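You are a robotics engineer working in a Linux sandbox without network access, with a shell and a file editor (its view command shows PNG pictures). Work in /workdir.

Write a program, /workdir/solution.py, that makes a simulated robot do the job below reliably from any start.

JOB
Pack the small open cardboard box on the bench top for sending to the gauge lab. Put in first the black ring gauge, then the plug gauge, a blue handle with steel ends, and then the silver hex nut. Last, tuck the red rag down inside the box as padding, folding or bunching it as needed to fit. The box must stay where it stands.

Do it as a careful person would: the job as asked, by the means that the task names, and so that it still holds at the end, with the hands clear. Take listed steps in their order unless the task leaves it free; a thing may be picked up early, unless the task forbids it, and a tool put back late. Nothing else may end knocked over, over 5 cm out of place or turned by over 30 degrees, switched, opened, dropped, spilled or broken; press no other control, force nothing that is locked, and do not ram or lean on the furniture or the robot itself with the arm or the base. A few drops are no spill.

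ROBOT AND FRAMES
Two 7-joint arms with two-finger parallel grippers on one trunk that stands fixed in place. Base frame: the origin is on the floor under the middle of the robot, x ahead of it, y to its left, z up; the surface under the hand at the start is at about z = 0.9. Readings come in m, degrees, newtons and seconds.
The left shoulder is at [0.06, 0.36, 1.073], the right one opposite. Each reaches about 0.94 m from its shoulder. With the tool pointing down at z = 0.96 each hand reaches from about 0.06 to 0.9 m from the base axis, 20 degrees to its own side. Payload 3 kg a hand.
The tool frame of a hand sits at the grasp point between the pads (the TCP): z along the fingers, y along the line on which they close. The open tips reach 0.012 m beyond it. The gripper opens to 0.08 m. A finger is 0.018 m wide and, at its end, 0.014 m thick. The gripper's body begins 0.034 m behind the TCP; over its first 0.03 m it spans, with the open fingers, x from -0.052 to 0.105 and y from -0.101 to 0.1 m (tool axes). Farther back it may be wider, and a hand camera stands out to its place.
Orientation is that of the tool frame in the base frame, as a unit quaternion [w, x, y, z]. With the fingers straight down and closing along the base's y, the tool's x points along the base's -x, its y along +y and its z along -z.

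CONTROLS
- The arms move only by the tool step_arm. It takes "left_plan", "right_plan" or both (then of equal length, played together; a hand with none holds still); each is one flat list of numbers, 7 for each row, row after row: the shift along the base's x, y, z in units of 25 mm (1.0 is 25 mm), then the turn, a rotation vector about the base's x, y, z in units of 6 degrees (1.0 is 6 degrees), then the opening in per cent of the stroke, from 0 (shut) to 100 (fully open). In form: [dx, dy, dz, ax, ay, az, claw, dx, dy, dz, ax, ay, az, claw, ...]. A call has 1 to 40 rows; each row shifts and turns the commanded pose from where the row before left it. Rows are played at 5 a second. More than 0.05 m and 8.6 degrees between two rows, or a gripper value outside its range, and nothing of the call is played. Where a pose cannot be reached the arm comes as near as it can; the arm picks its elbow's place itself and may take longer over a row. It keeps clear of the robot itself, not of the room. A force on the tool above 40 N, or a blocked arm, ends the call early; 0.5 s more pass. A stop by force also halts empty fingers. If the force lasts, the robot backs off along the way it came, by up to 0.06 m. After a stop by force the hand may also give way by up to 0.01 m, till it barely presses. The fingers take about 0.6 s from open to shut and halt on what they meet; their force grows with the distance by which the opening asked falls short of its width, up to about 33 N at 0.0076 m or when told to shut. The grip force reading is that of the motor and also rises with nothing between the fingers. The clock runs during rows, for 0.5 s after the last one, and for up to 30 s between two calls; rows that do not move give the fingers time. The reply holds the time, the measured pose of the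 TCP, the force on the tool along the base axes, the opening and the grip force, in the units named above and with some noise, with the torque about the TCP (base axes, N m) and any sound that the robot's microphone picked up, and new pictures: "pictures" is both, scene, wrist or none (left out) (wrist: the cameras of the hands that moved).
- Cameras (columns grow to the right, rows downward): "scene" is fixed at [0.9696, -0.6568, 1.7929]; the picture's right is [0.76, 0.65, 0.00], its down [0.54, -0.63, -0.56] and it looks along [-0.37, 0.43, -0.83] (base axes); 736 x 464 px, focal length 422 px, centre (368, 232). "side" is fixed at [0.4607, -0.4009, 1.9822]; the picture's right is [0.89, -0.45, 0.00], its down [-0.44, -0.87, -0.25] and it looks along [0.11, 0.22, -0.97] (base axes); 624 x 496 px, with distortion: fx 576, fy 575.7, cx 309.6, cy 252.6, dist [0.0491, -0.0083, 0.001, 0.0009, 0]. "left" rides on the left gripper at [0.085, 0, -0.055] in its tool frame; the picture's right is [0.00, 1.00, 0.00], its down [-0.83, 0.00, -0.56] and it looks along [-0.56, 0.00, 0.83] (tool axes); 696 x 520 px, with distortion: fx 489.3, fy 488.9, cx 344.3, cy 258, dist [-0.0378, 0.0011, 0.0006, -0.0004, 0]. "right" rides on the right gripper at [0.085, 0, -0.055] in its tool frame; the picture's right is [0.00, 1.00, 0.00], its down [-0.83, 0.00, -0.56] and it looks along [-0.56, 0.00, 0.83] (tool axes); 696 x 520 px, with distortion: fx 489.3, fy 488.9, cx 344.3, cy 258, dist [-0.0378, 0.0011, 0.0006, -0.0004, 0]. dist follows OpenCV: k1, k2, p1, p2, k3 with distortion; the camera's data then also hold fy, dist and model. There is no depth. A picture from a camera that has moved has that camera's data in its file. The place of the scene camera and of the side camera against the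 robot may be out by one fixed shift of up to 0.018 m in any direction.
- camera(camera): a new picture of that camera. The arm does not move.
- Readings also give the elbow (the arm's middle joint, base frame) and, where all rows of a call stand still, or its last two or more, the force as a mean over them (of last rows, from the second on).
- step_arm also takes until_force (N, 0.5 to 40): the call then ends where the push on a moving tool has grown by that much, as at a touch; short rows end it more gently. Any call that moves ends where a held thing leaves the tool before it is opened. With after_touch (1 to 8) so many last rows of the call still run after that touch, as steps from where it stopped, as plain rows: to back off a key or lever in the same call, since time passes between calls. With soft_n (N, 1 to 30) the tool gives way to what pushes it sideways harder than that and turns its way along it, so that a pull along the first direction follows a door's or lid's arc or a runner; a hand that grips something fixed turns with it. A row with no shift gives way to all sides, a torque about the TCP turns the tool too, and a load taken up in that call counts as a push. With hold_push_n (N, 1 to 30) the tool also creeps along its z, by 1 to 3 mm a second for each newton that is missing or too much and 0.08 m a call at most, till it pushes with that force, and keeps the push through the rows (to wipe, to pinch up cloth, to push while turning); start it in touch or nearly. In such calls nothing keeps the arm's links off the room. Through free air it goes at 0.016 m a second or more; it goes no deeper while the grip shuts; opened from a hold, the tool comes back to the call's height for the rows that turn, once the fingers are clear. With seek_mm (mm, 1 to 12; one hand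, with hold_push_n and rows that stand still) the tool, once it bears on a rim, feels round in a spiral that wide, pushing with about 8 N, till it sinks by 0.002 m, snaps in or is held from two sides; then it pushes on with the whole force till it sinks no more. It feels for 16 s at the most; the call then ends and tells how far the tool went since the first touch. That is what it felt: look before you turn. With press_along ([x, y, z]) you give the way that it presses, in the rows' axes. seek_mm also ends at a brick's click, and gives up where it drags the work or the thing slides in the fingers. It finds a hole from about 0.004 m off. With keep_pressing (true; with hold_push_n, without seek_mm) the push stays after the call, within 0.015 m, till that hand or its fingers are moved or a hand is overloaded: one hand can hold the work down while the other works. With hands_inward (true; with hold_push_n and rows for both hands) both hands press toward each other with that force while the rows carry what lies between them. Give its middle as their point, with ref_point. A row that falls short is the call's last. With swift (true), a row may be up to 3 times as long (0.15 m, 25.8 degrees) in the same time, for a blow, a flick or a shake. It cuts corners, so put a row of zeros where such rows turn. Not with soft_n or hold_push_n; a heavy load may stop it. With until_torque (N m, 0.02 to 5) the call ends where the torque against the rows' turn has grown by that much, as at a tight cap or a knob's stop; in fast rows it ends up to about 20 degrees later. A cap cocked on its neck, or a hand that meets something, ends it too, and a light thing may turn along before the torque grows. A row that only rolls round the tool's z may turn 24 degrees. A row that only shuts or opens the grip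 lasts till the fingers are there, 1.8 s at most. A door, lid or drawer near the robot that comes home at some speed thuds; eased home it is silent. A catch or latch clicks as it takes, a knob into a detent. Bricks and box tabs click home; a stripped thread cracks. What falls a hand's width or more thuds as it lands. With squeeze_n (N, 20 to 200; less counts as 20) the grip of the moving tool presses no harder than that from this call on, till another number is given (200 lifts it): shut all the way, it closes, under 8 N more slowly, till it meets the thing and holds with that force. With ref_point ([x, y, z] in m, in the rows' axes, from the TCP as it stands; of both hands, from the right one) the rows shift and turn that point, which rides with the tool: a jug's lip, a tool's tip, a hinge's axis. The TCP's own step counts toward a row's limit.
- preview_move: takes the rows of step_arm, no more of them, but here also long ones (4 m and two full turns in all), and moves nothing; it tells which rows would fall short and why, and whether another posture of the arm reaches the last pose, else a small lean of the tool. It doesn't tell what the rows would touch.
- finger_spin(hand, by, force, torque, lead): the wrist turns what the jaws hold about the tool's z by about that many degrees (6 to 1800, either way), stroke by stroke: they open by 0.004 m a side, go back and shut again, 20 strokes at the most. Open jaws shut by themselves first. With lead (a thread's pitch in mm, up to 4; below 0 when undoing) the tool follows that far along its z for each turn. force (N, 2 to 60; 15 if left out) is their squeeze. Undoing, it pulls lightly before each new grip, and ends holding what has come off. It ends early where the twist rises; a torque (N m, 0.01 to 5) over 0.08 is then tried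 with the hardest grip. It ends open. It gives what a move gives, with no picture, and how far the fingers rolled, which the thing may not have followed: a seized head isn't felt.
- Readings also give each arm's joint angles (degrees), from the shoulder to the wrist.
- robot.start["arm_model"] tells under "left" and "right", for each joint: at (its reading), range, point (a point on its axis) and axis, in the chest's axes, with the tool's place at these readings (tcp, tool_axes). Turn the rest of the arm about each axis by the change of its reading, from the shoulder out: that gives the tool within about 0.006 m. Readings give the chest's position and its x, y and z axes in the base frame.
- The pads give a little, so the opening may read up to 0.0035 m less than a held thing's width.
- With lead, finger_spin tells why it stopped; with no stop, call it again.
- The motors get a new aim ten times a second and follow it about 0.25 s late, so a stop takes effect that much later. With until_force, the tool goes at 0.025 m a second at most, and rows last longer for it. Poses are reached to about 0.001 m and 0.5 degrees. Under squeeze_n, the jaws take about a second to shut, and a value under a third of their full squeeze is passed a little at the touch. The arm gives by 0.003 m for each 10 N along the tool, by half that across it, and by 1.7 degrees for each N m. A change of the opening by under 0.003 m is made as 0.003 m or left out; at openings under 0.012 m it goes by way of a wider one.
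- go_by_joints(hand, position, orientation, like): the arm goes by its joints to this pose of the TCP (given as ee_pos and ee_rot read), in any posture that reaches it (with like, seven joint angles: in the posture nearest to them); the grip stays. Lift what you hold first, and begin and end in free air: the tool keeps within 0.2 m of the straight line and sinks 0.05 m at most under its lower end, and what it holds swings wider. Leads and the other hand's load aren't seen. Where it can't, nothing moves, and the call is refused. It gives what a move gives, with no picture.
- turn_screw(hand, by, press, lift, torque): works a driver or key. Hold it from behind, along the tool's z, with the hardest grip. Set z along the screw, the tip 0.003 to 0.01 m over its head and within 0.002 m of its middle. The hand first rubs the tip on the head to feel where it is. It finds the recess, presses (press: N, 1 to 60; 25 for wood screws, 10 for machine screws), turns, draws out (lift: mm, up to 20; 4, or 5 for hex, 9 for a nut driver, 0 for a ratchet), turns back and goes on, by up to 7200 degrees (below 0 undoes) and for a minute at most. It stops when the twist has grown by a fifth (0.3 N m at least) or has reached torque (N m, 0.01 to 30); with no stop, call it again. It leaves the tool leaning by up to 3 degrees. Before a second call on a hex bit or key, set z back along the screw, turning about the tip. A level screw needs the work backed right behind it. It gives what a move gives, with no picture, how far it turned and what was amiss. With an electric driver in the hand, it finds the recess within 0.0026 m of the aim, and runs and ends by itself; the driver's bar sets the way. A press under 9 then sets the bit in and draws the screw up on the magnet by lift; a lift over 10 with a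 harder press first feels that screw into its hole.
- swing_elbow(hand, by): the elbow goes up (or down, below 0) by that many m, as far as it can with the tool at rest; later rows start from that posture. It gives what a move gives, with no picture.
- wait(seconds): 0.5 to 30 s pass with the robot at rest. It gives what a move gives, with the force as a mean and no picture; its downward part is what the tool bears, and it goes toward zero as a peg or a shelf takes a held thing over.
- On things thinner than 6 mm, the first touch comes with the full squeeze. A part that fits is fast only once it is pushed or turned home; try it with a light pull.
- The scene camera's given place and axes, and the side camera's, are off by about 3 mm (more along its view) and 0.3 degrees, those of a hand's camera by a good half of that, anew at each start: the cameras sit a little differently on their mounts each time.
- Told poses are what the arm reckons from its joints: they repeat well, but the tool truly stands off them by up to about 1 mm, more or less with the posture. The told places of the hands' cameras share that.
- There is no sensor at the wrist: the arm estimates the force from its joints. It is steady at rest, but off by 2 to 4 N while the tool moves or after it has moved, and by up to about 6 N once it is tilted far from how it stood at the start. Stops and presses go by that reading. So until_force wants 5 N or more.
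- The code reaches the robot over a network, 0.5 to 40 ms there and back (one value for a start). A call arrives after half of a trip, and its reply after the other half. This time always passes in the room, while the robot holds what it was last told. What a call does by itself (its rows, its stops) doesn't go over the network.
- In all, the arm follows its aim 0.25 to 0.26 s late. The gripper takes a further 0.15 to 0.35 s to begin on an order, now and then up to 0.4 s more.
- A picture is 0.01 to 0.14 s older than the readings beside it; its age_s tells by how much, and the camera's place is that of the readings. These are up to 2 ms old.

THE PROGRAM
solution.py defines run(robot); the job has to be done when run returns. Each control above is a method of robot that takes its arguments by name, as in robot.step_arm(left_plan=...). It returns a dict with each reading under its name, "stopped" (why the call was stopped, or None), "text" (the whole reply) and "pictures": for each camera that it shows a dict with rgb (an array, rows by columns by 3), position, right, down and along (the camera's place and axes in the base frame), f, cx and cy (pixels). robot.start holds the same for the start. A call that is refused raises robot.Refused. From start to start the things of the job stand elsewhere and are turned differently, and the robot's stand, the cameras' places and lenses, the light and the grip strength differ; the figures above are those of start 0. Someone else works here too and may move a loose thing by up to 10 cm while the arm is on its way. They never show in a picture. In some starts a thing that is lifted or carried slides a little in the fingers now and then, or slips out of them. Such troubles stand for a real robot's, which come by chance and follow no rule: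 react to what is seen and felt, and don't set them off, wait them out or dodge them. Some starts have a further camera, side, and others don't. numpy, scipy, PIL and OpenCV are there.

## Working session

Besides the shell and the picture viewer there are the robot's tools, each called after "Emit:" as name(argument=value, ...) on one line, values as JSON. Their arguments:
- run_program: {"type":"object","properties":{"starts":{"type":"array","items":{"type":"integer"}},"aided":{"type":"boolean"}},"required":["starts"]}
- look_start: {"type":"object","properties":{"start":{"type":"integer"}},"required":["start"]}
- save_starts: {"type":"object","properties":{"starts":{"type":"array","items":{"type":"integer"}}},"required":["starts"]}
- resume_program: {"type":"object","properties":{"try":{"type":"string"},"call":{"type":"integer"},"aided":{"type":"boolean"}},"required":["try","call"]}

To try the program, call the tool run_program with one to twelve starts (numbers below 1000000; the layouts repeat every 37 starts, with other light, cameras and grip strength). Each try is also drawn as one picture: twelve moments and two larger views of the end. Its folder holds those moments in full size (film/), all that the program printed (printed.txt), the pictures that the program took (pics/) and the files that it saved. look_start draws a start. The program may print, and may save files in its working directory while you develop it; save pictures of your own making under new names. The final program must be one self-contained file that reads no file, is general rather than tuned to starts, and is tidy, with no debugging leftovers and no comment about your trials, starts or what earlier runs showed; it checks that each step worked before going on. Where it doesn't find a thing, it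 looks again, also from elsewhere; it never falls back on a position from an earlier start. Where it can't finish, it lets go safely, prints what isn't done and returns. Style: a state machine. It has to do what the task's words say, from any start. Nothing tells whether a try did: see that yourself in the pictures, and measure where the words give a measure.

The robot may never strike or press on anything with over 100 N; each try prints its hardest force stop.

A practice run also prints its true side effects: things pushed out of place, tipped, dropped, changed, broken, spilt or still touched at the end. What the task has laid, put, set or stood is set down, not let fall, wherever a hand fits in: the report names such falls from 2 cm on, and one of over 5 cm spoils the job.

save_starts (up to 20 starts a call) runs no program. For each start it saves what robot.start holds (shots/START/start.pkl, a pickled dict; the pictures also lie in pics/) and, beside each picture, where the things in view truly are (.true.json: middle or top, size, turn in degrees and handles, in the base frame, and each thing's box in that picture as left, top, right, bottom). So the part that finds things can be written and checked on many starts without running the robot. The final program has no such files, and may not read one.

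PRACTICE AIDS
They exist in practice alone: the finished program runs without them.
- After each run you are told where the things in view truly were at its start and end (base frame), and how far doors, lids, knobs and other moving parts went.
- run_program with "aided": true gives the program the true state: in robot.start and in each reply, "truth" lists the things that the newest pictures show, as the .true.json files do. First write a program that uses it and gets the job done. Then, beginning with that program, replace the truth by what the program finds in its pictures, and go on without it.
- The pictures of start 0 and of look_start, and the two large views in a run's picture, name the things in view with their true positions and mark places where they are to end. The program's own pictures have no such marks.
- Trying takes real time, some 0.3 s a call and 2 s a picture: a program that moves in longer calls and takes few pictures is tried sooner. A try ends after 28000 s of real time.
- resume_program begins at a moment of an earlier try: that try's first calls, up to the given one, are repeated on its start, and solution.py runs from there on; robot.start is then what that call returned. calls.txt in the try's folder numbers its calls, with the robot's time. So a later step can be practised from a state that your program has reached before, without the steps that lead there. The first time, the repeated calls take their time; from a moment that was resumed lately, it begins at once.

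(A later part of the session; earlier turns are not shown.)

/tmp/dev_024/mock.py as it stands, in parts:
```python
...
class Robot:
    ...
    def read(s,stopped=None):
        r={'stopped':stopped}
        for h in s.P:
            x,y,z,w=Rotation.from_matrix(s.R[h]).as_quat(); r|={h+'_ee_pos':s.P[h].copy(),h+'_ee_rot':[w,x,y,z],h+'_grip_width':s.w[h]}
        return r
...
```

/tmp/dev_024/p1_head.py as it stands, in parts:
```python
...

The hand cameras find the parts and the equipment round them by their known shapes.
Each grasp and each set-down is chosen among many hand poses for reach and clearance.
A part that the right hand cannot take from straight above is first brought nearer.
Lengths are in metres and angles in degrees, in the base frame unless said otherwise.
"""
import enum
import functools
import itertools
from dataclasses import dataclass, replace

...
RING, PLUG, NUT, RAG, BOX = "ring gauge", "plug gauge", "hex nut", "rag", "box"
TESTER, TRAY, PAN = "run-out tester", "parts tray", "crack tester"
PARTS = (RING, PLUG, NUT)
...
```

```bash
cd /workdir/dev; sed -n 900,1400p sol.py
```

```text
    @property
    def width(self):
        return self.reading[f"{self.side}_grip_width"]

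    @property
    def solids(self):
        fingers = finger_solids(round(max(self.width, self.opening), 3))
        return BODY + fingers + ([self.load] if self.load else [])

    def step(self, motion, **options):
        """Plays rows of motion at the present opening; tells whether they ran without a stop."""
        rows = np.column_stack([motion, np.full(len(motion), min(100 * self.opening / STROKE, 100))])
        try:
            self.reading = self.robot.step_arm(**{f"{self.side}_plan": rows.ravel().tolist()}, **options)
        except self.robot.Refused as refusal:
            raise Trouble(f"a move was refused ({refusal})") from refusal
        return not self.reading["stopped"]

    def follow(self, path, **options):
        """Runs through poses; tells whether it got to the last one without a stop."""
        for first in range(0, len(path), 40):
            poses = np.vstack([self.pose, path[first:first + 40]])
            turns = Rotation.from_matrix(frames(poses))
            motion = np.column_stack([np.diff(poses[:, :3], axis=0) / 0.025,
                                      (turns[1:] * turns[:-1].inv()).as_rotvec(degrees=True) / 6])
            if not self.step(motion, **options):
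                return False
        return np.linalg.norm(self.pose[:3] - path[-1][:3]) < 0.008

    def travel(self, goal, obstacles):
        if not self.follow(plan_route(self.side, self.pose, goal, self.solids, obstacles)):
            raise Trouble(f"the {self.side} hand was stopped on its way ({self.reading['stopped']})")

    def creep(self, goal):
        """Goes slowly in a straight line and stops at a touch; tells whether it got there."""
        return self.follow(line(self.pose, goal, 0.005), until_force=TOUCH)

    def grip(self, opening):
        """Drives the fingers to an opening and gives the width at which they come to rest."""
        self.opening = opening
        self.step(np.zeros((3, 6)))
        return self.width

    def look(self):
        """A new view from the hand's camera."""
        picture = self.robot.camera(camera=self.side)["pictures"][self.side]
        position, frame = self.pose[:3], frames(self.pose)
        if self.width > STROKE - 0.0005 and len(self.mount_errors) < 3:
            self.mount_errors.append(mount_error(picture, position, frame))
        shift = frame @ np.median(self.mount_errors or [np.zeros(3)], axis=0)
        hidden = [solid.vertices @ frame.T + position for solid in self.solids[len(BODY):]]
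        view = View(picture, hidden, self.bench_colour, shift)
        self.bench_colour = view.bench_colour
        return view


# ---------------------------------------------------------------- the job

ORDER = (RING, PLUG, NUT, RAG)
PARKED = {"left": (0.45, 0.45, 1.22, 0, 0, 0), "right": (0.45, -0.45, 1.22, 0, 0, 0)}
SURVEY = [("right", (0.58, -0.12, 1.2, 0, 0, -15)), ("right", (0.68, -0.08, 1.2, 0, 0, 0)),
          ("right", (0.58, -0.5, 1.34, 0, 0, -10)),
          ("left", (0.58, 0.28, 1.2, 0, 0, -15)), ("left", (0.68, 0.1, 1.2, 0, 0, 0))]
SURVEY_AGAIN = [("left", (0.72, 0.2, 1.2, -60, 0, -10)), ("left", (0.66, 0.1, 1.2, -170, 0, -20)),
                ("right", (0.7, -0.15, 1.2, 60, 0, -10)), ("right", (0.7, -0.3, 1.2, 180, 0, -20)),
                ("right", (0.68, -0.5, 1.2, -60, 0, -10)), ("right", (0.66, -0.55, 1.2, 160, 0, -20))]
HANGING_RAG = Solid(slab(0.1, 0.05, 0.0), slab(0.09, 0.05, 0.15))
LAYING = [(0.015, 0.145), (0.055, 0.13), (0.055, 0.112), (0.02, 0.105), (-0.015, 0.09), (-0.035, 0.07)]
SMALL_CHANGE = (0.012, 0.012, 0.012, 11, 8, 6)
MOST_STEPS = 200


class State(enum.Enum):
    SURVEY = enum.auto()
    SEARCH = enum.auto()
    APPROACH = enum.auto()
    GRASP = enum.auto()
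    NUDGE = enum.auto()
    CARRY = enum.auto()
    SET_DOWN = enum.auto()
    CHECK = enum.auto()
    PINCH = enum.auto()
    LAY = enum.auto()
    INSPECT = enum.auto()
    TUCK = enum.auto()
    NEXT = enum.auto()
    RECOVER = enum.auto()
    FINISH = enum.auto()
    DONE = enum.auto()


# How many troubles a state may have with one thing before the job is given up.
PATIENCE = dict.fromkeys(State, 6) | {State.SURVEY: 1, State.CHECK: 3, State.INSPECT: 3, State.NUDGE: 4}


class Packer:
    """The state machine: each state is a method that gives the next state."""

    def __init__(self, robot):
        self.arms = {side: Arm(robot, side) for side in SHOULDER}
        self.arm = self.arms["right"]
        self.spots = {}
        self.to_pack = list(ORDER)
        self.grasp_plan = None
        self.set_down_plan = None
        self.may_stow = False
        self.covered_rim = None
        self.failed_grasps = []
        self.troubles = []

    def run(self):
        state, steps = State.SURVEY, 0
        while state is not State.DONE:
            steps += 1
            if steps > MOST_STEPS or any(self.troubles.count(s) > PATIENCE[s] for s in State):
                state = State.FINISH
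            try:
                state = getattr(self, state.name.lower())()
            except Trouble as trouble:
                print(f"{self.thing}: {trouble}")
                self.troubles.append(state)
                state = State.DONE if state is State.FINISH else State.RECOVER

    # ------------------------------------------------------------ what is known

    @property
    def thing(self):
        return self.to_pack[0] if self.to_pack else None

    @property
    def packed(self):
        return [name for name in PARTS if name not in self.to_pack]

    @property
    def obstacles(self):
        return Obstacles(self.spots).without(self.thing if self.arm.load else None)

    def lies_on(self, name, point, half):
        return name in self.spots and self.spots[name].covers(point[:3], half)

    def in_box(self, point):
        return self.lies_on(BOX, point, BOX_HALF)

    def is_plausible(self, name, spot):
        """Rules out look-alikes on the floor, in the tray, on the testers and on the other parts."""
        if name == TESTER:
            return spot.x + BENCH_EDGE > 0.3
        if spot.tumbled:
            x, y, _ = self.spots[TESTER].to_own(spot.foot)
            room = Obstacles(self.spots).without(name, BOX).tree.query(spot.foot + 0.02 * UP)[0]
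            return BENCH_EDGE < x < 0.02 and -0.85 < y < 0.25 and room > 0.03
        if name in PARTS:
            on_tester = self.lies_on(TESTER, spot.foot - [0.1, 0, 0], (0.15, 0.12))
            return not (on_tester or self.lies_on(TRAY, spot.foot, (0.1, 0.125)))
        return True

    def note(self, name, fits):
        """Takes the best plausible fit as the thing's spot; tells whether there was one."""
        fits = [fit for fit in fits if self.is_plausible(name, fit[1])]
        if not fits:
            return False
        spot = max(fits, key=lambda fit: fit[0])[1]
        if name == BOX and BOX in self.spots:
            spot = replace(spot, yaw=self.spots[BOX].yaw + wrap(spot.yaw - self.spots[BOX].yaw, 180))
        self.spots[name] = spot
        return True

    def is_holding(self):
        return self.arm.load is not None and self.arm.width > 0.6 * HEIGHT[self.thing]

    def mind_load(self):
        if not self.is_holding():
            raise Trouble("it is not between the fingers")

    # ------------------------------------------------------------ looking

    def use(self, side):
        """Makes an arm the working one, with the other one parked."""
        self.park(self.arms["left" if side == "right" else "right"])
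        self.arm = self.arms[side]

    def park(self, arm):
        if np.linalg.norm(arm.pose[:3] - PARKED[arm.side][:3]) > 0.02:
            arm.travel(unwound(arm.side, PARKED[arm.side]), self.obstacles)

    def look_from(self, side, pose):
        self.use(side)
        if not self.arm.load:
            self.arm.opening = STROKE
        self.arm.travel(unwound(side, pose), self.obstacles)
        return self.arm.look()

    def look_at(self, spot, distance, sides=("right",)):
        """Yields views of a spot, each from another side, until none is left."""
        for side in sides:
            for pose in viewpoints(side, spot.foot, distance, self.obstacles):
                yield self.look_from(side, pose)

    def see(self, view, name, reach):
        """Looks in a view for a thing near its last spot."""
        return self.note(name, find(view, name, self.spots[name], reach))

    def views_of(self, name, distance):
        """Yields those views of a thing's spot that show it."""
        return (view for view in self.look_at(self.spots[name], distance) if self.see(view, name, 0.13))

    def view_of(self, name, distance):
        """A view with the thing in its middle."""
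        for _ in range(3):
            expected = self.spots[name]
            view = next(self.views_of(name, distance), None)
            if view and self.spots[name].distance(expected) < 0.025:
                return view
        raise Trouble(f"the {name} is not where it was")

    def see_in_box(self, view, name):
        fits = find(view, name, replace(self.spots[BOX], z=BOX_FLOOR), 0.13)
        return self.note(name, [fit for fit in fits if self.in_box(fit[1].foot)])

    def sweep(self, names, tumbled=False):
        """Looks over the whole bench for things, and again from elsewhere if need be; gives those not found."""
        fits = {name: [] for name in names}
        for number, (side, pose) in enumerate(SURVEY + SURVEY_AGAIN, 1):
            view = self.look_from(side, pose)
            for name in names:
                fits[name] += find(view, name, Spot(0.75, pose[1], tumbled=tumbled), 0.3)
            missing = [name for name in names if not self.note(name, fits[name]) and name != TRAY]
            if number >= len(SURVEY) and not missing:
                break
        return missing

    # ------------------------------------------------------------ choosing

    def best_grasp(self, sides, *liked):
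        obstacles = self.obstacles
        leanings = [(pose, -15) for pose in liked] + [(pose, 60) for pose in self.failed_grasps]
        plans = [plan_grasp(side, self.thing, obstacles, leanings) for side in sides]
        return min(filter(None, plans), key=lambda plan: plan.cost + 20 * (plan.side == "left"), default=None)

    def go_above_set_down(self):
        """Plans the held part's set-down, in the box if the grasp suits that, and brings it above there."""
        arm, grasp, plan = self.arm, self.grasp_plan, None
        if self.may_stow:
            plan = plan_stow(self.thing, grasp, arm.width, arm.load, self.obstacles)
        plan = plan or plan_relay(grasp, arm.width, arm.load, self.obstacles)
        if plan is None:
            raise Trouble("there is no room to set it down")
        self.set_down_plan = plan
        arm.travel(shifted(plan.pose, (0.088 if self.in_box(plan.pose) else 0.025) * UP), self.obstacles)

    def over_box(self, along, across, height):
        """A pose at a point of the box's own frame, nearly upright, with the jaws closing across the box."""
        box = self.spots[BOX]
        middle = bearing("right", box.foot) + MID_TWIST["right"]
        yaw = middle + wrap(box.yaw - middle, 180)
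        return leaned("right", np.r_[box.to_base([along, across, height]), yaw, 0, 0])

    # ------------------------------------------------------------ states

    def survey(self):
        """Finds the box, the things to pack and the equipment that stands in the way."""
        missing = self.sweep((TESTER, TRAY, BOX, *ORDER))
        if missing:
            raise Trouble("not seen on the bench: " + ", ".join(missing))
        self.view_of(BOX, 0.36)
        return State.APPROACH

    def search(self):
        """Finds the thing anew: near its last spot, else anywhere on the bench, else in the box."""
        name = self.thing
        near = Spot(*self.spots[name].xy, tumbled=name in (RING, NUT))
        sides = ("right", "left") if near.y < 0.1 else ("left", "right")
        views = list(itertools.islice(self.look_at(near, 0.32, sides), 2))
        for view, other in itertools.product(views[:1], self.to_pack[1:-1]):
            self.see(view, other, 0.12)
        found = self.note(name, [fit for view in views for fit in find(view, name, near, 0.2)])
        if (not found and self.sweep([name], near.tumbled)) or self.in_box(self.spots[name].foot):
            return State.INSPECT if name == RAG else State.CHECK
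        return State.PINCH if name == RAG else State.APPROACH

    def approach(self):
        """Brings a hand over the part and looks at it from there."""
        self.grasp_plan = plan = self.best_grasp(SHOULDER)
        if plan is None and self.thing == PLUG:
            return State.NUDGE
        if plan is None:
            raise Trouble("no hand can take it where it lies")
        self.use(plan.side)
        self.arm.opening = plan.opening
        self.arm.travel(backed_off(plan.pose, HOVER), self.obstacles)
        view = self.arm.look()
        if not (self.see(view, self.thing, 0.02) or self.see(view, self.thing, 0.12)):
            raise Trouble("it is not under the hand")
        return State.GRASP

    def grasp(self):
        """Comes down on the part, with a last look on the way, shuts the hand and lifts."""
        arm, name, spot = self.arm, self.thing, self.spots[self.thing]
        self.grasp_plan = plan = self.best_grasp([arm.side], self.grasp_plan.pose)
        if plan is None or np.any(np.abs(backed_off(plan.pose, HOVER) - arm.pose) > SMALL_CHANGE):
            return State.APPROACH
        arm.opening = plan.opening
        arm.follow(line(arm.pose, backed_off(plan.pose, HOVER)))
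        if arm.creep(backed_off(plan.pose, NEAR)):
            seen = self.see(arm.look(), name, 0.03)
            moved = self.spots[name].distance(spot) > (0.02 if spot.tumbled else 0.008)
            if moved or not (seen or State.GRASP in self.troubles):
                raise Trouble("it is no longer where it was")
            arm.creep(plan.pose)
        if np.linalg.norm(arm.pose[:3] - plan.pose[:3]) > 0.004:
            self.failed_grasps.append(plan.pose)
            raise Trouble("the hand met something on its way down")
        arm.grip(0.0)
        held = Spot(*(spot.xy if name == PLUG else plan.pose[:2]), plan.pose[3], spot.z, spot.tumbled)
        arm.load = Solid((points_of(name, held) - plan.pose[:3]) @ frames(plan.pose))
        self.mind_load()
        arm.follow(line(arm.pose, backed_off(plan.pose, NEAR), 0.01))
        self.may_stow = arm.side == "right" and plan.skew <= 15 and -16 < plan.pose[5] < 6
        return State.CARRY

    def nudge(self):
        """Swings one end of the plug nearer, so that a hand can take it."""
        plug = self.spots[PLUG]
        plans = [plan_nudge(side, self.obstacles) for side in SHOULDER]
        if not any(plans):
            raise Trouble("no hand can reach it where it lies")
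        _, side, way = min(filter(None, plans))
        self.use(side)
        arm = self.arm
        arm.opening = 0.0
        arm.travel(backed_off(way[0], HOVER), self.obstacles)
        if self.see(arm.look(), PLUG, 0.12) and self.spots[PLUG].distance(plug) > 0.005:
            return State.APPROACH
        if not arm.creep(way[0]):
            raise Trouble("the fingers met something beside it")
        arm.creep(way[1])
        arm.creep(arm.pose + way[2] - way[1])
        arm.follow(line(arm.pose, backed_off(arm.pose, NEAR), 0.01))
        self.troubles.append(State.NUDGE)
        return State.SEARCH

    def carry(self):
        """Brings the held part above its place and makes sure that the box has not moved."""
        self.mind_load()
        self.go_above_set_down()
        if self.in_box(self.set_down_plan.pose) and not shows_box(self.arm.look(), self.spots[BOX]):
            view = self.view_of(BOX, 0.3)
            for name in self.packed:
                self.see_in_box(view, name)
            self.go_above_set_down()
        return State.SET_DOWN

    def set_down(self):
        """Lowers the part till it stands, lets go with the fingertips off the floor, and rises."""
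        arm, plan, above = self.arm, self.set_down_plan, self.arm.pose
        self.mind_load()
        arm.creep(plan.pose)
        if self.in_box(plan.pose) and arm.pose[2] > plan.pose[2] + 0.015:
            arm.follow(line(arm.pose, above, 0.01))
            raise Trouble("it met something on its way down")
        arm.follow([shifted(arm.pose, (0.0015 + RELEASE / 2 * abs(frames(plan.pose)[2, 1])) * UP)])
        arm.grip(plan.opening)
        middle = frames(plan.pose) @ arm.load.vertices.mean(0) + plan.pose[:3]
        self.spots[self.thing] = Spot(*middle[:2], plan.pose[3], tumbled=self.spots[self.thing].tumbled)
        arm.load = None
        arm.follow(line(arm.pose, shifted(above, 0.01 * UP), 0.01))
        return State.CHECK if self.in_box(middle) else State.APPROACH

    def check(self):
        """Looks into the box for the part, which may also lie askew."""
        strays = []
        for view in itertools.islice(self.views_of(BOX, 0.3), 2):
            for name in self.packed:
                self.see_in_box(view, name)
            if self.see_in_box(view, self.thing):
                return State.NEXT
            strays.append(find_stray(view, self.spots[BOX], self.obstacles.without(self.thing)))
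        if not strays or not all(strays):
            raise Trouble("it is not seen in the box")
        self.spots[self.thing] = max(strays[0], key=lambda stray: stray[0])[1]
        return State.NEXT

    def pinch(self):
        """Presses the open fingers on the rag's middle, shuts them and lifts the fold."""
        whole = self.view_of(RAG, 0.36)
        arm, plan = self.arm, self.best_grasp(["right"])
        if plan is None:
            raise Trouble("the hand cannot take it where it lies")
        arm.travel(backed_off(plan.pose, HOVER), self.obstacles)
        if rag_change(whole, arm.look(), self.spots[RAG]) > 0.06:
            raise Trouble("it is no longer where it was")
        arm.creep(shifted(plan.pose, -0.006 * UP))
        arm.step(np.zeros((2, 6)), hold_push_n=6)
        arm.opening = 0.0
        arm.step(np.zeros((6, 6)), hold_push_n=6)
        arm.load = HANGING_RAG
        arm.follow(line(arm.pose, leaned(arm.side, shifted(plan.pose, 0.19 * UP)), 0.015))
        return State.LAY

    def lay(self):
        """Lowers the doubled rag along one wall and lays it over the parts."""
        arm = self.arm
        self.mind_load()
        arm.travel(self.over_box(0, 0.015, 0.25), self.obstacles)
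        self.mind_load()
        way = [arm.pose] + [self.over_box(0, *point) for point in LAYING]
        if not arm.follow(np.vstack([line(*leg, 0.008) for leg in zip(way, way[1:])])):
            raise Trouble("the hand was stopped over the box")
        arm.creep(self.over_box(0, -0.035, 0.044))
        arm.grip(0.014)
        arm.load = None
        arm.follow(line(arm.pose, self.over_box(0, -0.035, 0.12), 0.007))
        return State.INSPECT

    def inspect(self):
        """Looks from several sides whether the rag is in the box and under its rim."""
        views = list(itertools.islice(self.look_at(self.spots[BOX], 0.32), 3))
        if not any(self.see_in_box(view, RAG) for view in views):
            raise Trouble("it is not seen in the box")
        self.see(views[0], BOX, 0.02)
        self.covered_rim = np.vstack([rag_on_rim(view, self.spots[BOX]) for view in views])
        return State.TUCK if len(self.covered_rim) >= 3 else State.NEXT

    def tuck(self):
        """Strokes the rag inward where it lies on the rim, and pushes it down."""
        arm, covered = self.arm, self.covered_rim[:, :2]
        place = covered[np.linalg.norm(covered - covered.mean(0), axis=1).argmin()]
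        inner = np.clip(place, 0.055 - BOX_HALF, BOX_HALF - 0.055)
        outer = place + 0.6 * (place - inner)
        arm.opening = 0.0
        arm.travel(self.over_box(*outer, 0.13), self.obstacles)
        for point in ((*outer, 0.092), (*inner, 0.092), (*inner, 0.048)):
            arm.creep(self.over_box(*point))
        self.rise()
        self.troubles.append(State.TUCK)
        return State.INSPECT

    def next(self):
        self.to_pack.pop(0)
        self.failed_grasps.clear()
        self.troubles.clear()
        if not self.to_pack:
            return State.FINISH
        return State.PINCH if self.thing == RAG else State.APPROACH

    def recover(self):
        """Backs the hand out and goes on from what it holds."""
        arm = self.arm
        if any(name not in self.spots for name in (TESTER, BOX, *ORDER)):
            return State.SURVEY
        if arm.load:
            arm.grip(0.0)
            if self.is_holding():
                self.may_stow = False
                return State.LAY if self.thing == RAG else State.CARRY
            self.spots[self.thing] = Spot(*arm.pose[:2])
            arm.load = None
        self.rise()
        return State.SEARCH

    def rise(self):
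        """Takes the empty hand up out of the box or off the bench, and opens it."""
        arm, pose = self.arm, self.arm.pose
        if self.in_box(pose) and pose[2] < BOX_RIM + 0.04:
            arm.follow(line(pose, shifted(pose, (BOX_RIM + 0.04 - pose[2]) * UP), 0.01))
        elif pose[2] < BENCH + 0.05:
            arm.follow(line(pose, backed_off(pose, 0.05), 0.01))
        arm.grip(STROKE)

    def finish(self):
        """Sets down what is still held, tells what is not done and parks the hands."""
        arm = self.arm
        if self.to_pack:
            print("not packed: " + ", ".join(self.to_pack))
        if arm.load:
            arm.creep(np.r_[arm.pose[:2], BENCH + 0.015, arm.pose[3:]])
            arm.grip(min(arm.width + RELEASE, STROKE))
            arm.load = None
            self.rise()
        for arm in self.arms.values():
            self.park(arm)
        return State.DONE


def run(robot):
    Packer(robot).run()
```

```bash
cd /workdir; ls; ls runs | tail -15; cat runs/024_start113/log.txt | cut -c1-220 | head -150
```

```text
dev
pics
runs
shots
solution.py
start0
view
020_start153
021_start148
021_start153
022_start153
023_start11
024_start113
024_start116
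024_start117
024_start119
024_start123
024_start124
024_start125
024_start127
024_start128
024_start129
SURVEY ['ring gauge'] cpu 0
    1 4.8 l 21  [0.4501, 0.4503, 1.2194] F [1.2, -1.8, -1.0] w 0.08 q [3, -29, -12, 125, -6, 84, -7] el 0.04 
    2 8.8 r 17  [0.5795, -0.1199, 1.1989] F [0.7, -1.0, 0.3] w 0.08 q [11, 12, 14, 82, 3, 100, 25] el -0.02 
    3 pic 0
      see ring gauge 0.63 [0.679 0.076] 0 err [-2. -2.] 0.0 tilt 0 
      see plug gauge 0.81 [ 0.897 -0.044] 97 err [-6.7  3.9] -2.0 tilt 0 
      see hex nut 0.60 [0.82  0.015] 50 err [-4.5 -2. ] 1.0 tilt 0 
      see rag 0.98 [ 0.731 -0.201] 96 err [-2.4  0.9] 0.0 tilt None 
    4 15.0 r 8  [0.6796, -0.0798, 1.2] F [0.7, 0.0, -0.4] w 0.08 q [15, 26, 13, 65, -6, 90, 27] el -0.01 
    5 pic 1
      see plug gauge 0.90 [ 0.9   -0.044] 100 err [-3.6  4. ] 0.8 tilt 0 
      see hex nut 0.70 [0.822 0.016] 48 err [-3. -1.] -1.0 tilt 0 
      see rag 1.00 [ 0.734 -0.204] 95 err [ 0.8 -2. ] 0.0 tilt None 
    6 25.0 r 25  [0.5809, -0.5008, 1.3409] F [1.0, 0.8, 0.6] w 0.08 q [-12, 11, -3, 61, -2, 116, -16] el 0.00 
    7 pic 2
      see box 0.83 [ 0.774 -0.515] 86 err [-4.  -0.8] -0.4 tilt 0 
    8 33.3 r 12  [0.4502, -0.4498, 1.2199] F [0.3, 0.0, 1.4] w 0.08 q [-11, -28, -2, 125, -1, 84, -12] el -0.01 
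    9 36.5 l 13  [0.5799, 0.2795, 1.1994] F [-0.8, 0.0, 0.5] w 0.08 q [10, 4, -3, 93, 2, 98, 8] el 0.00 
    10 pic 3
      see parts tray 0.58 [0.679 0.349] 0 err [-1.2 -1.4] 0.0 tilt 0 
    11 45.2 l 13  [0.6803, 0.1002, 1.2004] F [0.2, -0.6, 1.3] w 0.08 q [20, 23, 3, 68, -1, 89, 23] el 0.00 
    12 pic 4
      see run-out tester 0.50 [0.95  0.128] 0 err [ 0.2 -1.6] 0.0 tilt None 
      see ring gauge 0.63 [0.681 0.077] 0 err [-0.  -1.5] 0.0 tilt 0 
    13 57.1 l 23  [0.4487, 0.4506, 1.2194] F [2.0, 0.0, -0.5] w 0.08 q [6, -30, -15, 126, -7, 84, -6] el 0.05 
    14 60.8 r 16  [0.7038, -0.4986, 1.1634] F [0.4, 0.4, 0.3] w 0.08 q [-11, 23, -2, 73, 0, 89, 0] el 0.00 
    15 pic 5
      see box 0.79 [ 0.775 -0.514] 86 err [-2.6  0. ] -0.4 tilt 0 
APPROACH ['ring gauge'] cpu 28
      plan_grasp left [0.681, 0.077, 0.915, -70.0, 0.0, 0.0] op 0.08 skew 0.0 c4 gap9.3
      plan_grasp right [0.681, 0.077, 0.915, 80.0, 0.0, 0.0] op 0.08 skew 0.0 c4 gap9.3
    16 69.5 r 32  [0.6796, 0.0771, 1.0047] F [0.5, -1.1, 0.4] w 0.08 q [22, 45, 21, 63, -15, 74, -38] el -0.03 
    17 pic 6
      see ring gauge 0.61 [0.681 0.077] 0 err [-0. -1.] 0.0 tilt 0 
GRASP ['ring gauge'] cpu 28
      plan_grasp right [0.681, 0.077, 0.915, 80.0, 0.0, 0.0] op 0.08 skew 0.0 c-11 gap9.3
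    18 70.5 r 1  [0.6814, 0.0769, 1.0056] F [0.7, -1.2, 0.8] w 0.08 q [23, 46, 21, 61, -15, 75, -39] el -0.03 
    19 73.4 r 12 {'until_force': 7.0} [0.6807, 0.077, 0.95] F [-0.1, -1.1, 0.9] w 0.08 q [22, 48, 20, 66, -16, 68, -38] el -0.04 
    20 pic 7
    21 75.7 r 8 {'until_force': 7.0} [0.6808, 0.0771, 0.9146] F [0.6, 0.8, 0.8] w 0.08 q [23, 50, 19, 68, -16, 65, -37] el -0.04 
    22 77.2 r 3  [0.6807, 0.0771, 0.9147] F [0.5, 1.0, 0.8] w 0.0587 q [23, 50, 19, 68, -16, 65, -37] el -0.04 
    23 78.6 r 4  [0.6813, 0.0766, 0.9494] F [0.5, 0.2, -1.2] w 0.0587 q [23, 48, 20, 67, -16, 68, -38] el -0.03 
CARRY ['ring gauge'] cpu 29
      plan_stow right [0.75, -0.552, 0.927, -4.4, -15.0, 0.0] op 0.071 skew 0.0 c11 gap9.4
    24 86.2 r 34  [0.7481, -0.5503, 1.0136] F [1.2, 0.1, -1.9] w 0.0587 q [-8, 31, -6, 84, -13, 63, -2] el 0.02 
      TRUTH ring gauge [0.681, 0.078, 0.91] -> [0.749, -0.552, 1.009] -171.0 15  
    25 pic 8
SET_DOWN ['ring gauge'] cpu 29
    26 90.7 r 18 {'until_force': 7.0} [0.75, -0.5523, 0.9274] F [1.0, -0.2, -2.2] w 0.0587 q [-8, 37, -6, 87, -14, 55, 0] el 0.03 
    27 91.4 r 1  [0.7499, -0.5525, 0.9308] F [1.4, -0.5, -1.6] w 0.0587 q [-8, 37, -6, 87, -14, 55, 0] el 0.03 
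    28 93.0 r 3  [0.7498, -0.5525, 0.9307] F [0.5, -0.6, 0.3] w 0.0707 q [-8, 37, -6, 87, -14, 55, 0] el 0.03 
    29 95.5 r 10  [0.7483, -0.5503, 1.0235] F [-0.5, 0.1, 0.5] w 0.0707 q [-8, 31, -6, 83, -13, 64, -2] el 0.02 
CHECK ['ring gauge'] cpu 29
    30 97.5 r 7  [0.7292, -0.5033, 1.1098] F [0.2, -1.3, 1.5] w 0.0798 q [-10, 28, -2, 73, 1, 84, -1] el 0.00 
      TRUTH ring gauge [0.749, -0.552, 1.009] -> [0.75, -0.555, 0.914] -170.0 0  
    31 pic 9
      see box 0.70 [ 0.776 -0.513] 86 err [-2.  1.] -0.4 tilt 0 
      see ring gauge 0.60 [ 0.749 -0.555] 0 err [-1.  0.] -0.0 tilt 0 
NEXT ['ring gauge'] cpu 30
APPROACH ['plug gauge'] cpu 30
NUDGE ['plug gauge'] cpu 31
    32 105.6 r 23  [0.8661, -0.1421, 0.9923] F [-1.3, 0.3, 0.2] w 0.0 q [11, 43, 5, 79, -8, 23, 6] el -0.01 
    33 pic 10
      see plug gauge 0.52 [ 0.903 -0.044] 98 err [-1.1  4.1] -0.8 tilt 0 
    34 109.8 r 18 {'until_force': 7.0} [0.9145, -0.1298, 0.9192] F [-0.5, 0.8, 0.0] w 0.0 q [12, 62, 5, 56, -8, 27, 4] el -0.01 
    35 111.5 r 5 {'until_force': 7.0} [0.9127, -0.1177, 0.9171] F [0.8, -1.3, -0.4] w 0.0 q [13, 63, 4, 56, -8, 26, 5] el -0.01 stopped in row 5 (right hand): the force on the tool changed by as much as was asked; the 
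    36 113.0 r 10 {'until_force': 7.0} [0.9022, -0.1187, 0.9168] F [1.2, -2.8, -0.3] w 0.0 q [14, 59, 4, 62, -8, 24, 6] el -0.01 stopped in row 5 (right hand): the force on the tool changed by as much as was asked; the 
    37 114.3 r 4  [0.8824, -0.1223, 0.9456] F [-0.6, -0.2, -0.1] w 0.0 q [13, 52, 4, 72, -8, 22, 7] el -0.01 
SEARCH ['plug gauge'] cpu 31
    38 117.3 r 12  [0.7975, -0.0826, 1.1061] F [-0.3, 0.1, 0.4] w 0.0795 q [16, 43, 8, 52, -6, 75, 2] el -0.01 
      TRUTH plug gauge [0.904, -0.048, 0.91] -> [0.894, -0.047, 0.91] -90.0 0  
    39 pic 11
    40 125.9 r 40  [0.8269, -0.072, 1.1261] F [0.0, 0.7, 0.4] w 0.0795 q [-2, 36, 31, 76, -27, 39, -166] el -0.06 
    41 126.7 r 1  [0.8403, -0.0663, 1.1248] F [0.2, 1.0, 0.4] w 0.0795 q [0, 40, 31, 70, -28, 41, -167] el -0.05 
    42 pic 12
      see hex nut 0.65 [0.824 0.016] 50 err [-1.  -0.5] 1.0 tilt 0 
      see plug gauge 0.95 [ 0.893 -0.043] 89 err [-0.8  4.1] -1.2 tilt 0 
APPROACH ['plug gauge'] cpu 32
      plan_grasp right [0.893, -0.067, 0.918, 48.791, 0.0, 30.0] op 0.08 skew 40.0 c125 gap7.4
    43 136.0 r 38  [0.8633, -0.1002, 0.9938] F [-0.6, 0.9, -0.4] w 0.0795 q [6, 50, 16, 65, 7, 42, -40] el -0.04 
    44 pic 13
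      see plug gauge 0.91 [ 0.895 -0.043] 87 err [0.9 4.1] -3.1 tilt 0 
GRASP ['plug gauge'] cpu 33
      plan_grasp right [0.894, -0.067, 0.918, 46.872, 0.0, 30.0] op 0.08 skew 40.0 c111 gap7.2
    45 137.2 r 1  [0.8633, -0.0999, 0.9965] F [-0.3, 0.8, -0.9] w 0.0795 q [6, 49, 15, 66, 6, 41, -37] el -0.04 
    46 140.2 r 12 {'until_force': 7.0} [0.881, -0.0789, 0.9486] F [0.2, 0.7, 0.5] w 0.0795 q [9, 59, 14, 54, 5, 41, -36] el -0.03 
    47 pic 14
      miss plug gauge
plug gauge: it is no longer where it was
RECOVER ['plug gauge'] cpu 33
    48 142.0 r 6  [0.8637, -0.0975, 0.9918] F [-0.1, 1.0, -1.0] w 0.0795 q [6, 50, 15, 65, 6, 40, -37] el -0.04 
    49 143.1 r 3  [0.8639, -0.0975, 0.9915] F [0.0, 1.2, -0.7] w 0.0795 q [6, 50, 15, 65, 6, 40, -37] el -0.04 
SEARCH ['plug gauge'] cpu 33
    50 145.5 r 9  [0.7893, -0.083, 1.1059] F [0.3, 1.3, 1.4] w 0.0795 q [19, 40, 3, 58, -2, 72, 1] el -0.00 
    51 pic 15
    52 154.1 r 40  [0.8322, -0.0656, 1.1252] F [-1.1, 0.3, 0.8] w 0.0795 q [1, 37, 27, 74, -24, 39, -168] el -0.05 
    53 pic 16
      see plug gauge 0.93 [ 0.893 -0.043] 89 err [-0.7  4.1] -0.7 tilt 0 
APPROACH ['plug gauge'] cpu 33
      plan_grasp right [0.893, -0.067, 0.918, 44.339, 0.0, 30.0] op 0.08 skew 45.0 c139 gap5.6
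    54 163.8 r 40  [0.8618, -0.097, 0.997] F [-0.6, 0.4, 0.5] w 0.0795 q [9, 48, 11, 66, 9, 40, -35] el -0.03 
    55 pic 17
      see plug gauge 0.88 [ 0.895 -0.042] 88 err [1.3 4.7] -1.6 tilt 0 
GRASP ['plug gauge'] cpu 34
      plan_grasp right [0.895, -0.066, 0.918, 43.398, 0.0, 30.0] op 0.08 skew 45.0 c129 gap5.3
    56 165.0 r 1  [0.8624, -0.0972, 0.9965] F [-0.2, 0.6, 0.0] w 0.0795 q [9, 48, 11, 67, 9, 38, -34] el -0.03 
    57 168.0 r 12 {'until_force': 7.0} [0.881, -0.0783, 0.9479] F [0.5, -0.1, 0.2] w 0.0795 q [12, 59, 10, 55, 8, 40, -33] el -0.02 
    58 pic 18
      miss plug gauge
    59 170.2 r 8 {'until_force': 7.0} [0.8957, -0.0667, 0.9183] F [-0.9, 0.5, 0.3] w 0.0795 q [14, 69, 10, 40, 7, 44, -32] el -0.02 
    60 171.9 r 3  [0.8959, -0.0668, 0.9188] F [0.9, 0.4, 2.2] w 0.0208 q [14, 69, 10, 40, 7, 44, -32] el -0.02 
    61 173.3 r 4  [0.8816, -0.0776, 0.948] F [0.2, -0.6, -1.3] w 0.0208 q [11, 58, 11, 56, 8, 40, -33] el -0.03 
CARRY ['plug gauge'] cpu 35
      plan_relay right [0.69, -0.04, 0.918, 50.928, 0.0, 30.0] op 0.033 skew 0.0 c4 gap10.0
    62 177.3 r 17  [0.6904, -0.0401, 0.9422] F [0.8, 0.3, -1.6] w 0.0208 q [8, 28, 20, 111, 14, 16, -40] el -0.04 
SET_DOWN ['plug gauge'] cpu 35
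    63 179.0 r 5 {'until_force': 7.0} [0.6909, -0.0401, 0.9252] F [0.5, 0.4, -0.5] w 0.0182 q [7, 31, 21, 111, 14, 14, -41] el -0.05 stopped in row 5 (right hand): the force on the tool changed by as much as was asked; t
    64 179.8 r 1  [0.6907, -0.0399, 0.9264] F [0.0, 0.4, -1.2] w 0.0182 q [7, 30, 21, 111, 14, 14, -41] el -0.05 
    65 181.1 r 3  [0.6906, -0.0399, 0.9266] F [-0.2, 0.5, -0.6] w 0.0333 q [7, 30, 21, 111, 14, 14, -41] el -0.05 
    66 182.2 r 3  [0.6902, -0.0405, 0.952] F [0.4, 0.6, -0.1] w 0.0333 q [8, 27, 20, 111, 14, 17, -39] el -0.04 
APPROACH ['plug gauge'] cpu 35
      plan_grasp left [0.688, -0.016, 0.915, -129.072, 0.0, 0.0] op 0.046 skew 0.0 c3 gap10.0
      plan_grasp right [0.688, -0.016, 0.915, 50.928, 0.0, 0.0] op 0.046 skew 0.0 c3 gap10.0
    67 184.9 r 7  [0.6872, -0.0156, 1.0048] F [0.5, -0.6, 1.1] w 0.0462 q [22, 34, 8, 80, -5, 67, -20] el -0.02 
      TRUTH plug gauge [0.894, -0.047, 0.91] -> [0.705, -0.015, 0.91] -131.0 0  
    68 pic 19
      see plug gauge 0.90 [ 0.708 -0.012] 50 err [2.9 2.9] 1.0 tilt 0 
GRASP ['plug gauge'] cpu 36
      plan_grasp right [0.708, -0.012, 0.915, 49.966, 0.0, 0.0] op 0.046 skew 0.0 c-12 gap10.0
APPROACH ['plug gauge'] cpu 36
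      plan_grasp left [0.708, -0.012, 0.915, -130.034, 0.0, 0.0] op 0.046 skew 0.0 c3 gap10.0
      plan_grasp right [0.708, -0.012, 0.915, 49.966, 0.0, 0.0] op 0.046 skew 0.0 c3 gap10.0
    69 187.5 r 4  [0.7081, -0.0118, 1.0047] F [0.5, 0.2, -0.3] w 0.0462 q [23, 38, 8, 73, -5, 69, -20] el -0.01 
    70 pic 20
      see plug gauge 0.90 [ 0.708 -0.012] 50 err [3.1 3.4] 0.8 tilt 0 
GRASP ['plug gauge'] cpu 37
      plan_grasp right [0.708, -0.012, 0.915, 49.831, 0.0, 0.0] op 0.046 skew 0.0 c-12 gap10.0
    71 188.7 r 1  [0.7082, -0.0123, 1.0059] F [0.7, 0.6, 0.3] w 0.0462 q [23, 38, 8, 74, -5, 69, -19] el -0.01 
    72 191.6 r 12 {'until_force': 7.0} [0.7086, -0.0111, 0.9493] F [1.0, -0.2, 0.4] w 0.0462 q [22, 41, 8, 76, -5, 63, -19] el -0.02 
    73 pic 21
      see plug gauge 0.87 [ 0.708 -0.013] 50 err [2.5 2.5] 1.0 tilt 0 
    74 193.6 r 7 {'until_force': 7.0} [0.7076, -0.0113, 0.915] F [0.1, 0.0, 1.3] w 0.0462 q [23, 43, 8, 78, -6, 59, -18] el -0.02 
    75 195.1 r 3  [0.7076, -0.0114, 0.9149] F [0.1, 0.0, 1.4] w 0.0208 q [23, 43, 8, 78, -6, 59, -18] el -0.02 
    76 196.5 r 4  [0.708, -0.0114, 0.9506] F [-0.5, -0.1, -0.3] w 0.0208 q [23, 41, 8, 76, -6, 63, -19] el -0.02 
CARRY ['plug gauge'] cpu 37
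      plan_stow right [0.779, -0.468, 0.928, -4.4, 15.0, 0.0] op 0.033 skew 0.0 c25 gap7.8
    77 204.2 r 26  [0.7799, -0.4672, 1.0151] F [0.6, 0.4, -0.9] w 0.0208 q [-10, 37, -2, 73, 17, 73, -13] el -0.01 
      TRUTH plug gauge [0.705, -0.015, 0.91] -> [0.775, -0.465, 1.01] 175.0 15  
    78 pic 22
SET_DOWN ['plug gauge'] cpu 39
```

```bash
cd /workdir; cat dev/wrap.py | head -120
```

```text
"""dev wrapper: logs calls, beliefs vs truth, keeps pictures"""
import pickle, time, numpy as np, sol
TN={'shipping box':sol.BOX,'shop rag':sol.RAG,'run-out tester front roller':sol.TESTER}
def off(r,h):
    e=np.array(r[h+'_elbow'])-sol.SHOULDER[h]; p=np.array(r[h+'_ee_pos'])-sol.SHOULDER[h]
    return (p[0]*e[1]-p[1]*e[0])/np.hypot(*p[:2])
class Proxy:
    def __init__(s,robot):
        s.robot=robot; s.start=robot.start; s.Refused=robot.Refused; s.r=robot.start; s.shots=[]; s.truth={}; s.n=0; s.take(robot.start)
    def take(s,r):
        for t in r.get('truth') or []:
            n=TN.get(t['name'],t['name']); o=s.truth.get(n); s.truth[n]=t
            if o and n!='shaft' and (np.abs(np.subtract(o['centre'],t['centre'])).max()>0.0015 or abs(o.get('now',0)-t.get('now',0))>1): print('      TRUTH',n,o['centre'],'->',t['centre'],t.get('yaw'),t.get('tilt'),t.get('top_z',''),t.get('now',''))
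    def step_arm(s,**k):
        s.n+=1; s.r=r=s.robot.step_arm(**k); h='left' if 'left_plan' in k else 'right'
        print('   ',s.n,'%.1f'%r['time_s'],h[0],len(k[h+'_plan'])//7,{a:b for a,b in k.items() if 'plan' not in a} or '',r[h+'_ee_pos'],'F',r[h+'_ft_force'],'w',r[h+'_grip_width'],'q',[round(x) for x in r[h+'_joint angles']],'el %.2f'%off(r,h),(r['stopped'] or '')[:90])
        return r
    def swing_elbow(s,**k):
        s.n+=1; s.r=r=s.robot.swing_elbow(**k); h=k['hand']; print('   ',s.n,'swing',r[h+'_ee_pos'],r[h+'_joint angles'],off(r,h),r['stopped']); return r
    def wait(s,**k):
        s.n+=1; s.r=s.robot.wait(**k); return s.r
    def camera(s,camera):
        s.n+=1; r=s.robot.camera(camera=camera); s.take(r)
        s.shots.append(({k:v for k,v in s.r.items() if k not in('pictures','text')},dict(r['pictures'][camera],name=camera,truth=dict(s.truth))))
        print('   ',s.n,'pic',len(s.shots)-1); return r
def run(robot,patch=None):
    import sys; out=sys.stdout; sys.stdout=open('log.txt','w',buffering=1)
    px=Proxy(robot); P=sol.Packer
    def logged(name,f):
        def g(self):
            print(name.upper(),self.to_pack[:1],'cpu %.0f'%time.process_time()); return f(self)
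        return g
    for st in sol.State:
        n=st.name.lower()
        if hasattr(P,n): setattr(P,n,logged(n,getattr(P,n)))
    note=P.note; last={}
    def note2(self,name,fits):
        ok=note(self,name,fits)
        if ok and last.get(name)!=self.spots[name]:
            sp=last[name]=self.spots[name]; t=px.truth.get(name)
            e='' if not t else 'err %s %.1f tilt %s'%(((sp.xy-t['centre'][:2])*1e3).round(1),sol.wrap(sp.yaw-t.get('yaw',sp.yaw),{sol.NUT:60,sol.RING:1e-3,sol.TRAY:90}.get(name,180)),t.get('tilt'))
            print('      see',name,'%.2f'%max(f[0] for f in fits),sp.xy.round(3),round(sp.yaw),e,'TUMBLED'*sp.tumbled)
        elif not ok and name==self.thing and len(self.spots)==7: print('      miss',name)
        return ok
    P.note=note2
    for fn in('plan_grasp','plan_stow','plan_relay'):
        def mk(f,fn=fn):
            def g(*a):
                p=f(*a)
                if p: print('     ',fn,p.side,p.pose.round(3).tolist(),'op',p.opening,'skew',p.skew,'c%.0f gap%.1f'%(p.cost,p.gap*1e3))
                return p
            return g
        setattr(sol,fn,mk(getattr(sol,fn)))
    try:
        if patch: patch(px)
        else: sol.run(px)
    finally:
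        pickle.dump(px.shots,open('shots.pkl','wb')); sys.stdout=out
        L=[l.strip()[:70] for l in open('log.txt') if ': ' in l and not l.startswith(' ')]
        print(L[:6],'rag top',px.truth.get('rag',{}).get('top_z'),'cpu %.0f'%time.process_time())
```

```bash
cd /workdir/dev; cat build.py; ls; python - <<'E'
import ast,re
src=open('sol.py').read()
t=ast.parse(src)
names={}
for n in ast.walk(t):
    if isinstance(n,(ast.FunctionDef,ast.ClassDef)): names[n.name]=n.lineno
for n in t.body:
    if isinstance(n,ast.Assign):
        for x in ast.walk(n.targets[0]):
            if isinstance(x,ast.Name): names[x.id]=n.lineno
    if isinstance(n,(ast.Import,ast.ImportFrom)):
        for a in n.names: names[a.asname or a.name]=n.lineno
for k,l in names.items():
    c=len(re.findall(r'\b'+k+r'\b',src))
    if c<2: print('unused?',k,l)
for i,l in enumerate(src.splitlines(),1):
    if len(l)>118: print('long',i,len(l))
print([ (i,l) for i,l in enumerate(src.splitlines(),1) if 'print(' in l])
E
python -m pyflakes sol.py 2>&1 | head; python -m pycodestyle --max-line-length=120 sol.py 2>&1 | head
```

```text
import glob
open('/workdir/dev/sol.py','w').write(''.join(open(f).read() for f in sorted(glob.glob('/workdir/dev/p[0-9]_*.py'))))
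__pycache__
build.py
common.py
mock.py
mot.py
ov.py
p1_head.py
p2_hand.py
p3_see.py
p4_plan.py
p5_arm.py
p6_job.py
sh.py
slips.py
sol.py
stress.py
t1.py
t2.py
t3.py
t4.py
t5.py
t6.py
t7.py
tg.py
tg2.py
tp.py
tq.py
ts.py
wrap.py
unused? survey 1160
unused? search 1168
unused? approach 1181
unused? nudge 1221
unused? carry 1242
unused? set_down 1253
unused? check 1269
unused? pinch 1283
unused? lay 1300
unused? inspect 1315
unused? tuck 1324
unused? recover 1346
unused? finish 1370
unused? PAN 24
[(1020, '                print(f"{self.thing}: {trouble}")'), (1374, '            print("not packed: " + ", ".join(self.to_pack))')]
python3.13: No module named pyflakes
python3.13: No module named pycodestyle
```

```bash
cd /workdir/dev; python - <<'E'
import re
def sub(f,a,b):
    s=open(f).read(); assert s.count(a)==1,(f,a,s.count(a)); open(f,'w').write(s.replace(a,b))
sub('p1_head.py','''The hand cameras find the parts and the equipment round them by their known shapes.
Each grasp and each set-down is chosen among many hand poses for reach and clearance.
A part that the right hand cannot take from straight above is first brought nearer.
Lengths are in metres and angles in degrees, in the base frame unless said otherwise.
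''','''The hand cameras find the parts and the equipment round them by their known shapes.
Each grasp and each set-down is chosen among many hand poses for reach and clearance.
A part that the right hand cannot take from straight above is first nudged or brought
nearer, and one that has slipped or been moved is looked for again. Each part is seen
in the box before the next is taken. The rag is pinched up by its middle, laid doubled
over the parts, and tucked in wherever it still lies on the rim.

Lengths are in metres and angles in degrees, in the base frame unless said otherwise.
''')
sub('p1_head.py','''TESTER, TRAY, PAN = "run-out tester", "parts tray", "crack tester"''','''TESTER, TRAY = "run-out tester", "parts tray"''')
E
grep -n "BENCH_EDGE\|0.125" p*.py; tail -c 200 p3_see.py | cat -A | tail -4; head -3 p4_plan.py | cat -A
```

```text
p2_hand.py:137:BENCH_EDGE = -0.41
p2_hand.py:144:    TRAY: block((-0.1, 0.1), (-0.125, 0.125), (0.0, 0.026), 0.008),
p4_plan.py:177:    edge = obstacles.spots[TESTER].x + BENCH_EDGE
p6_job.py:91:            return spot.x + BENCH_EDGE > 0.3
p6_job.py:95:            return BENCH_EDGE < x < 0.02 and -0.85 < y < 0.25 and room > 0.03
p6_job.py:98:            return not (on_tester or self.lies_on(TRAY, spot.foot, (0.1, 0.125)))
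    """The points of the box's rim that the rag covers in a view, in the box's own frame."""$
    tones, seen = view.sample(box.to_base(RIM)[None], 1.5)$
    return RIM[(is_red(tones) & seen)[0]]$
$
# ---------------------------------------------------------------- planning$
$
TRAVEL_GAP = 0.02$
```

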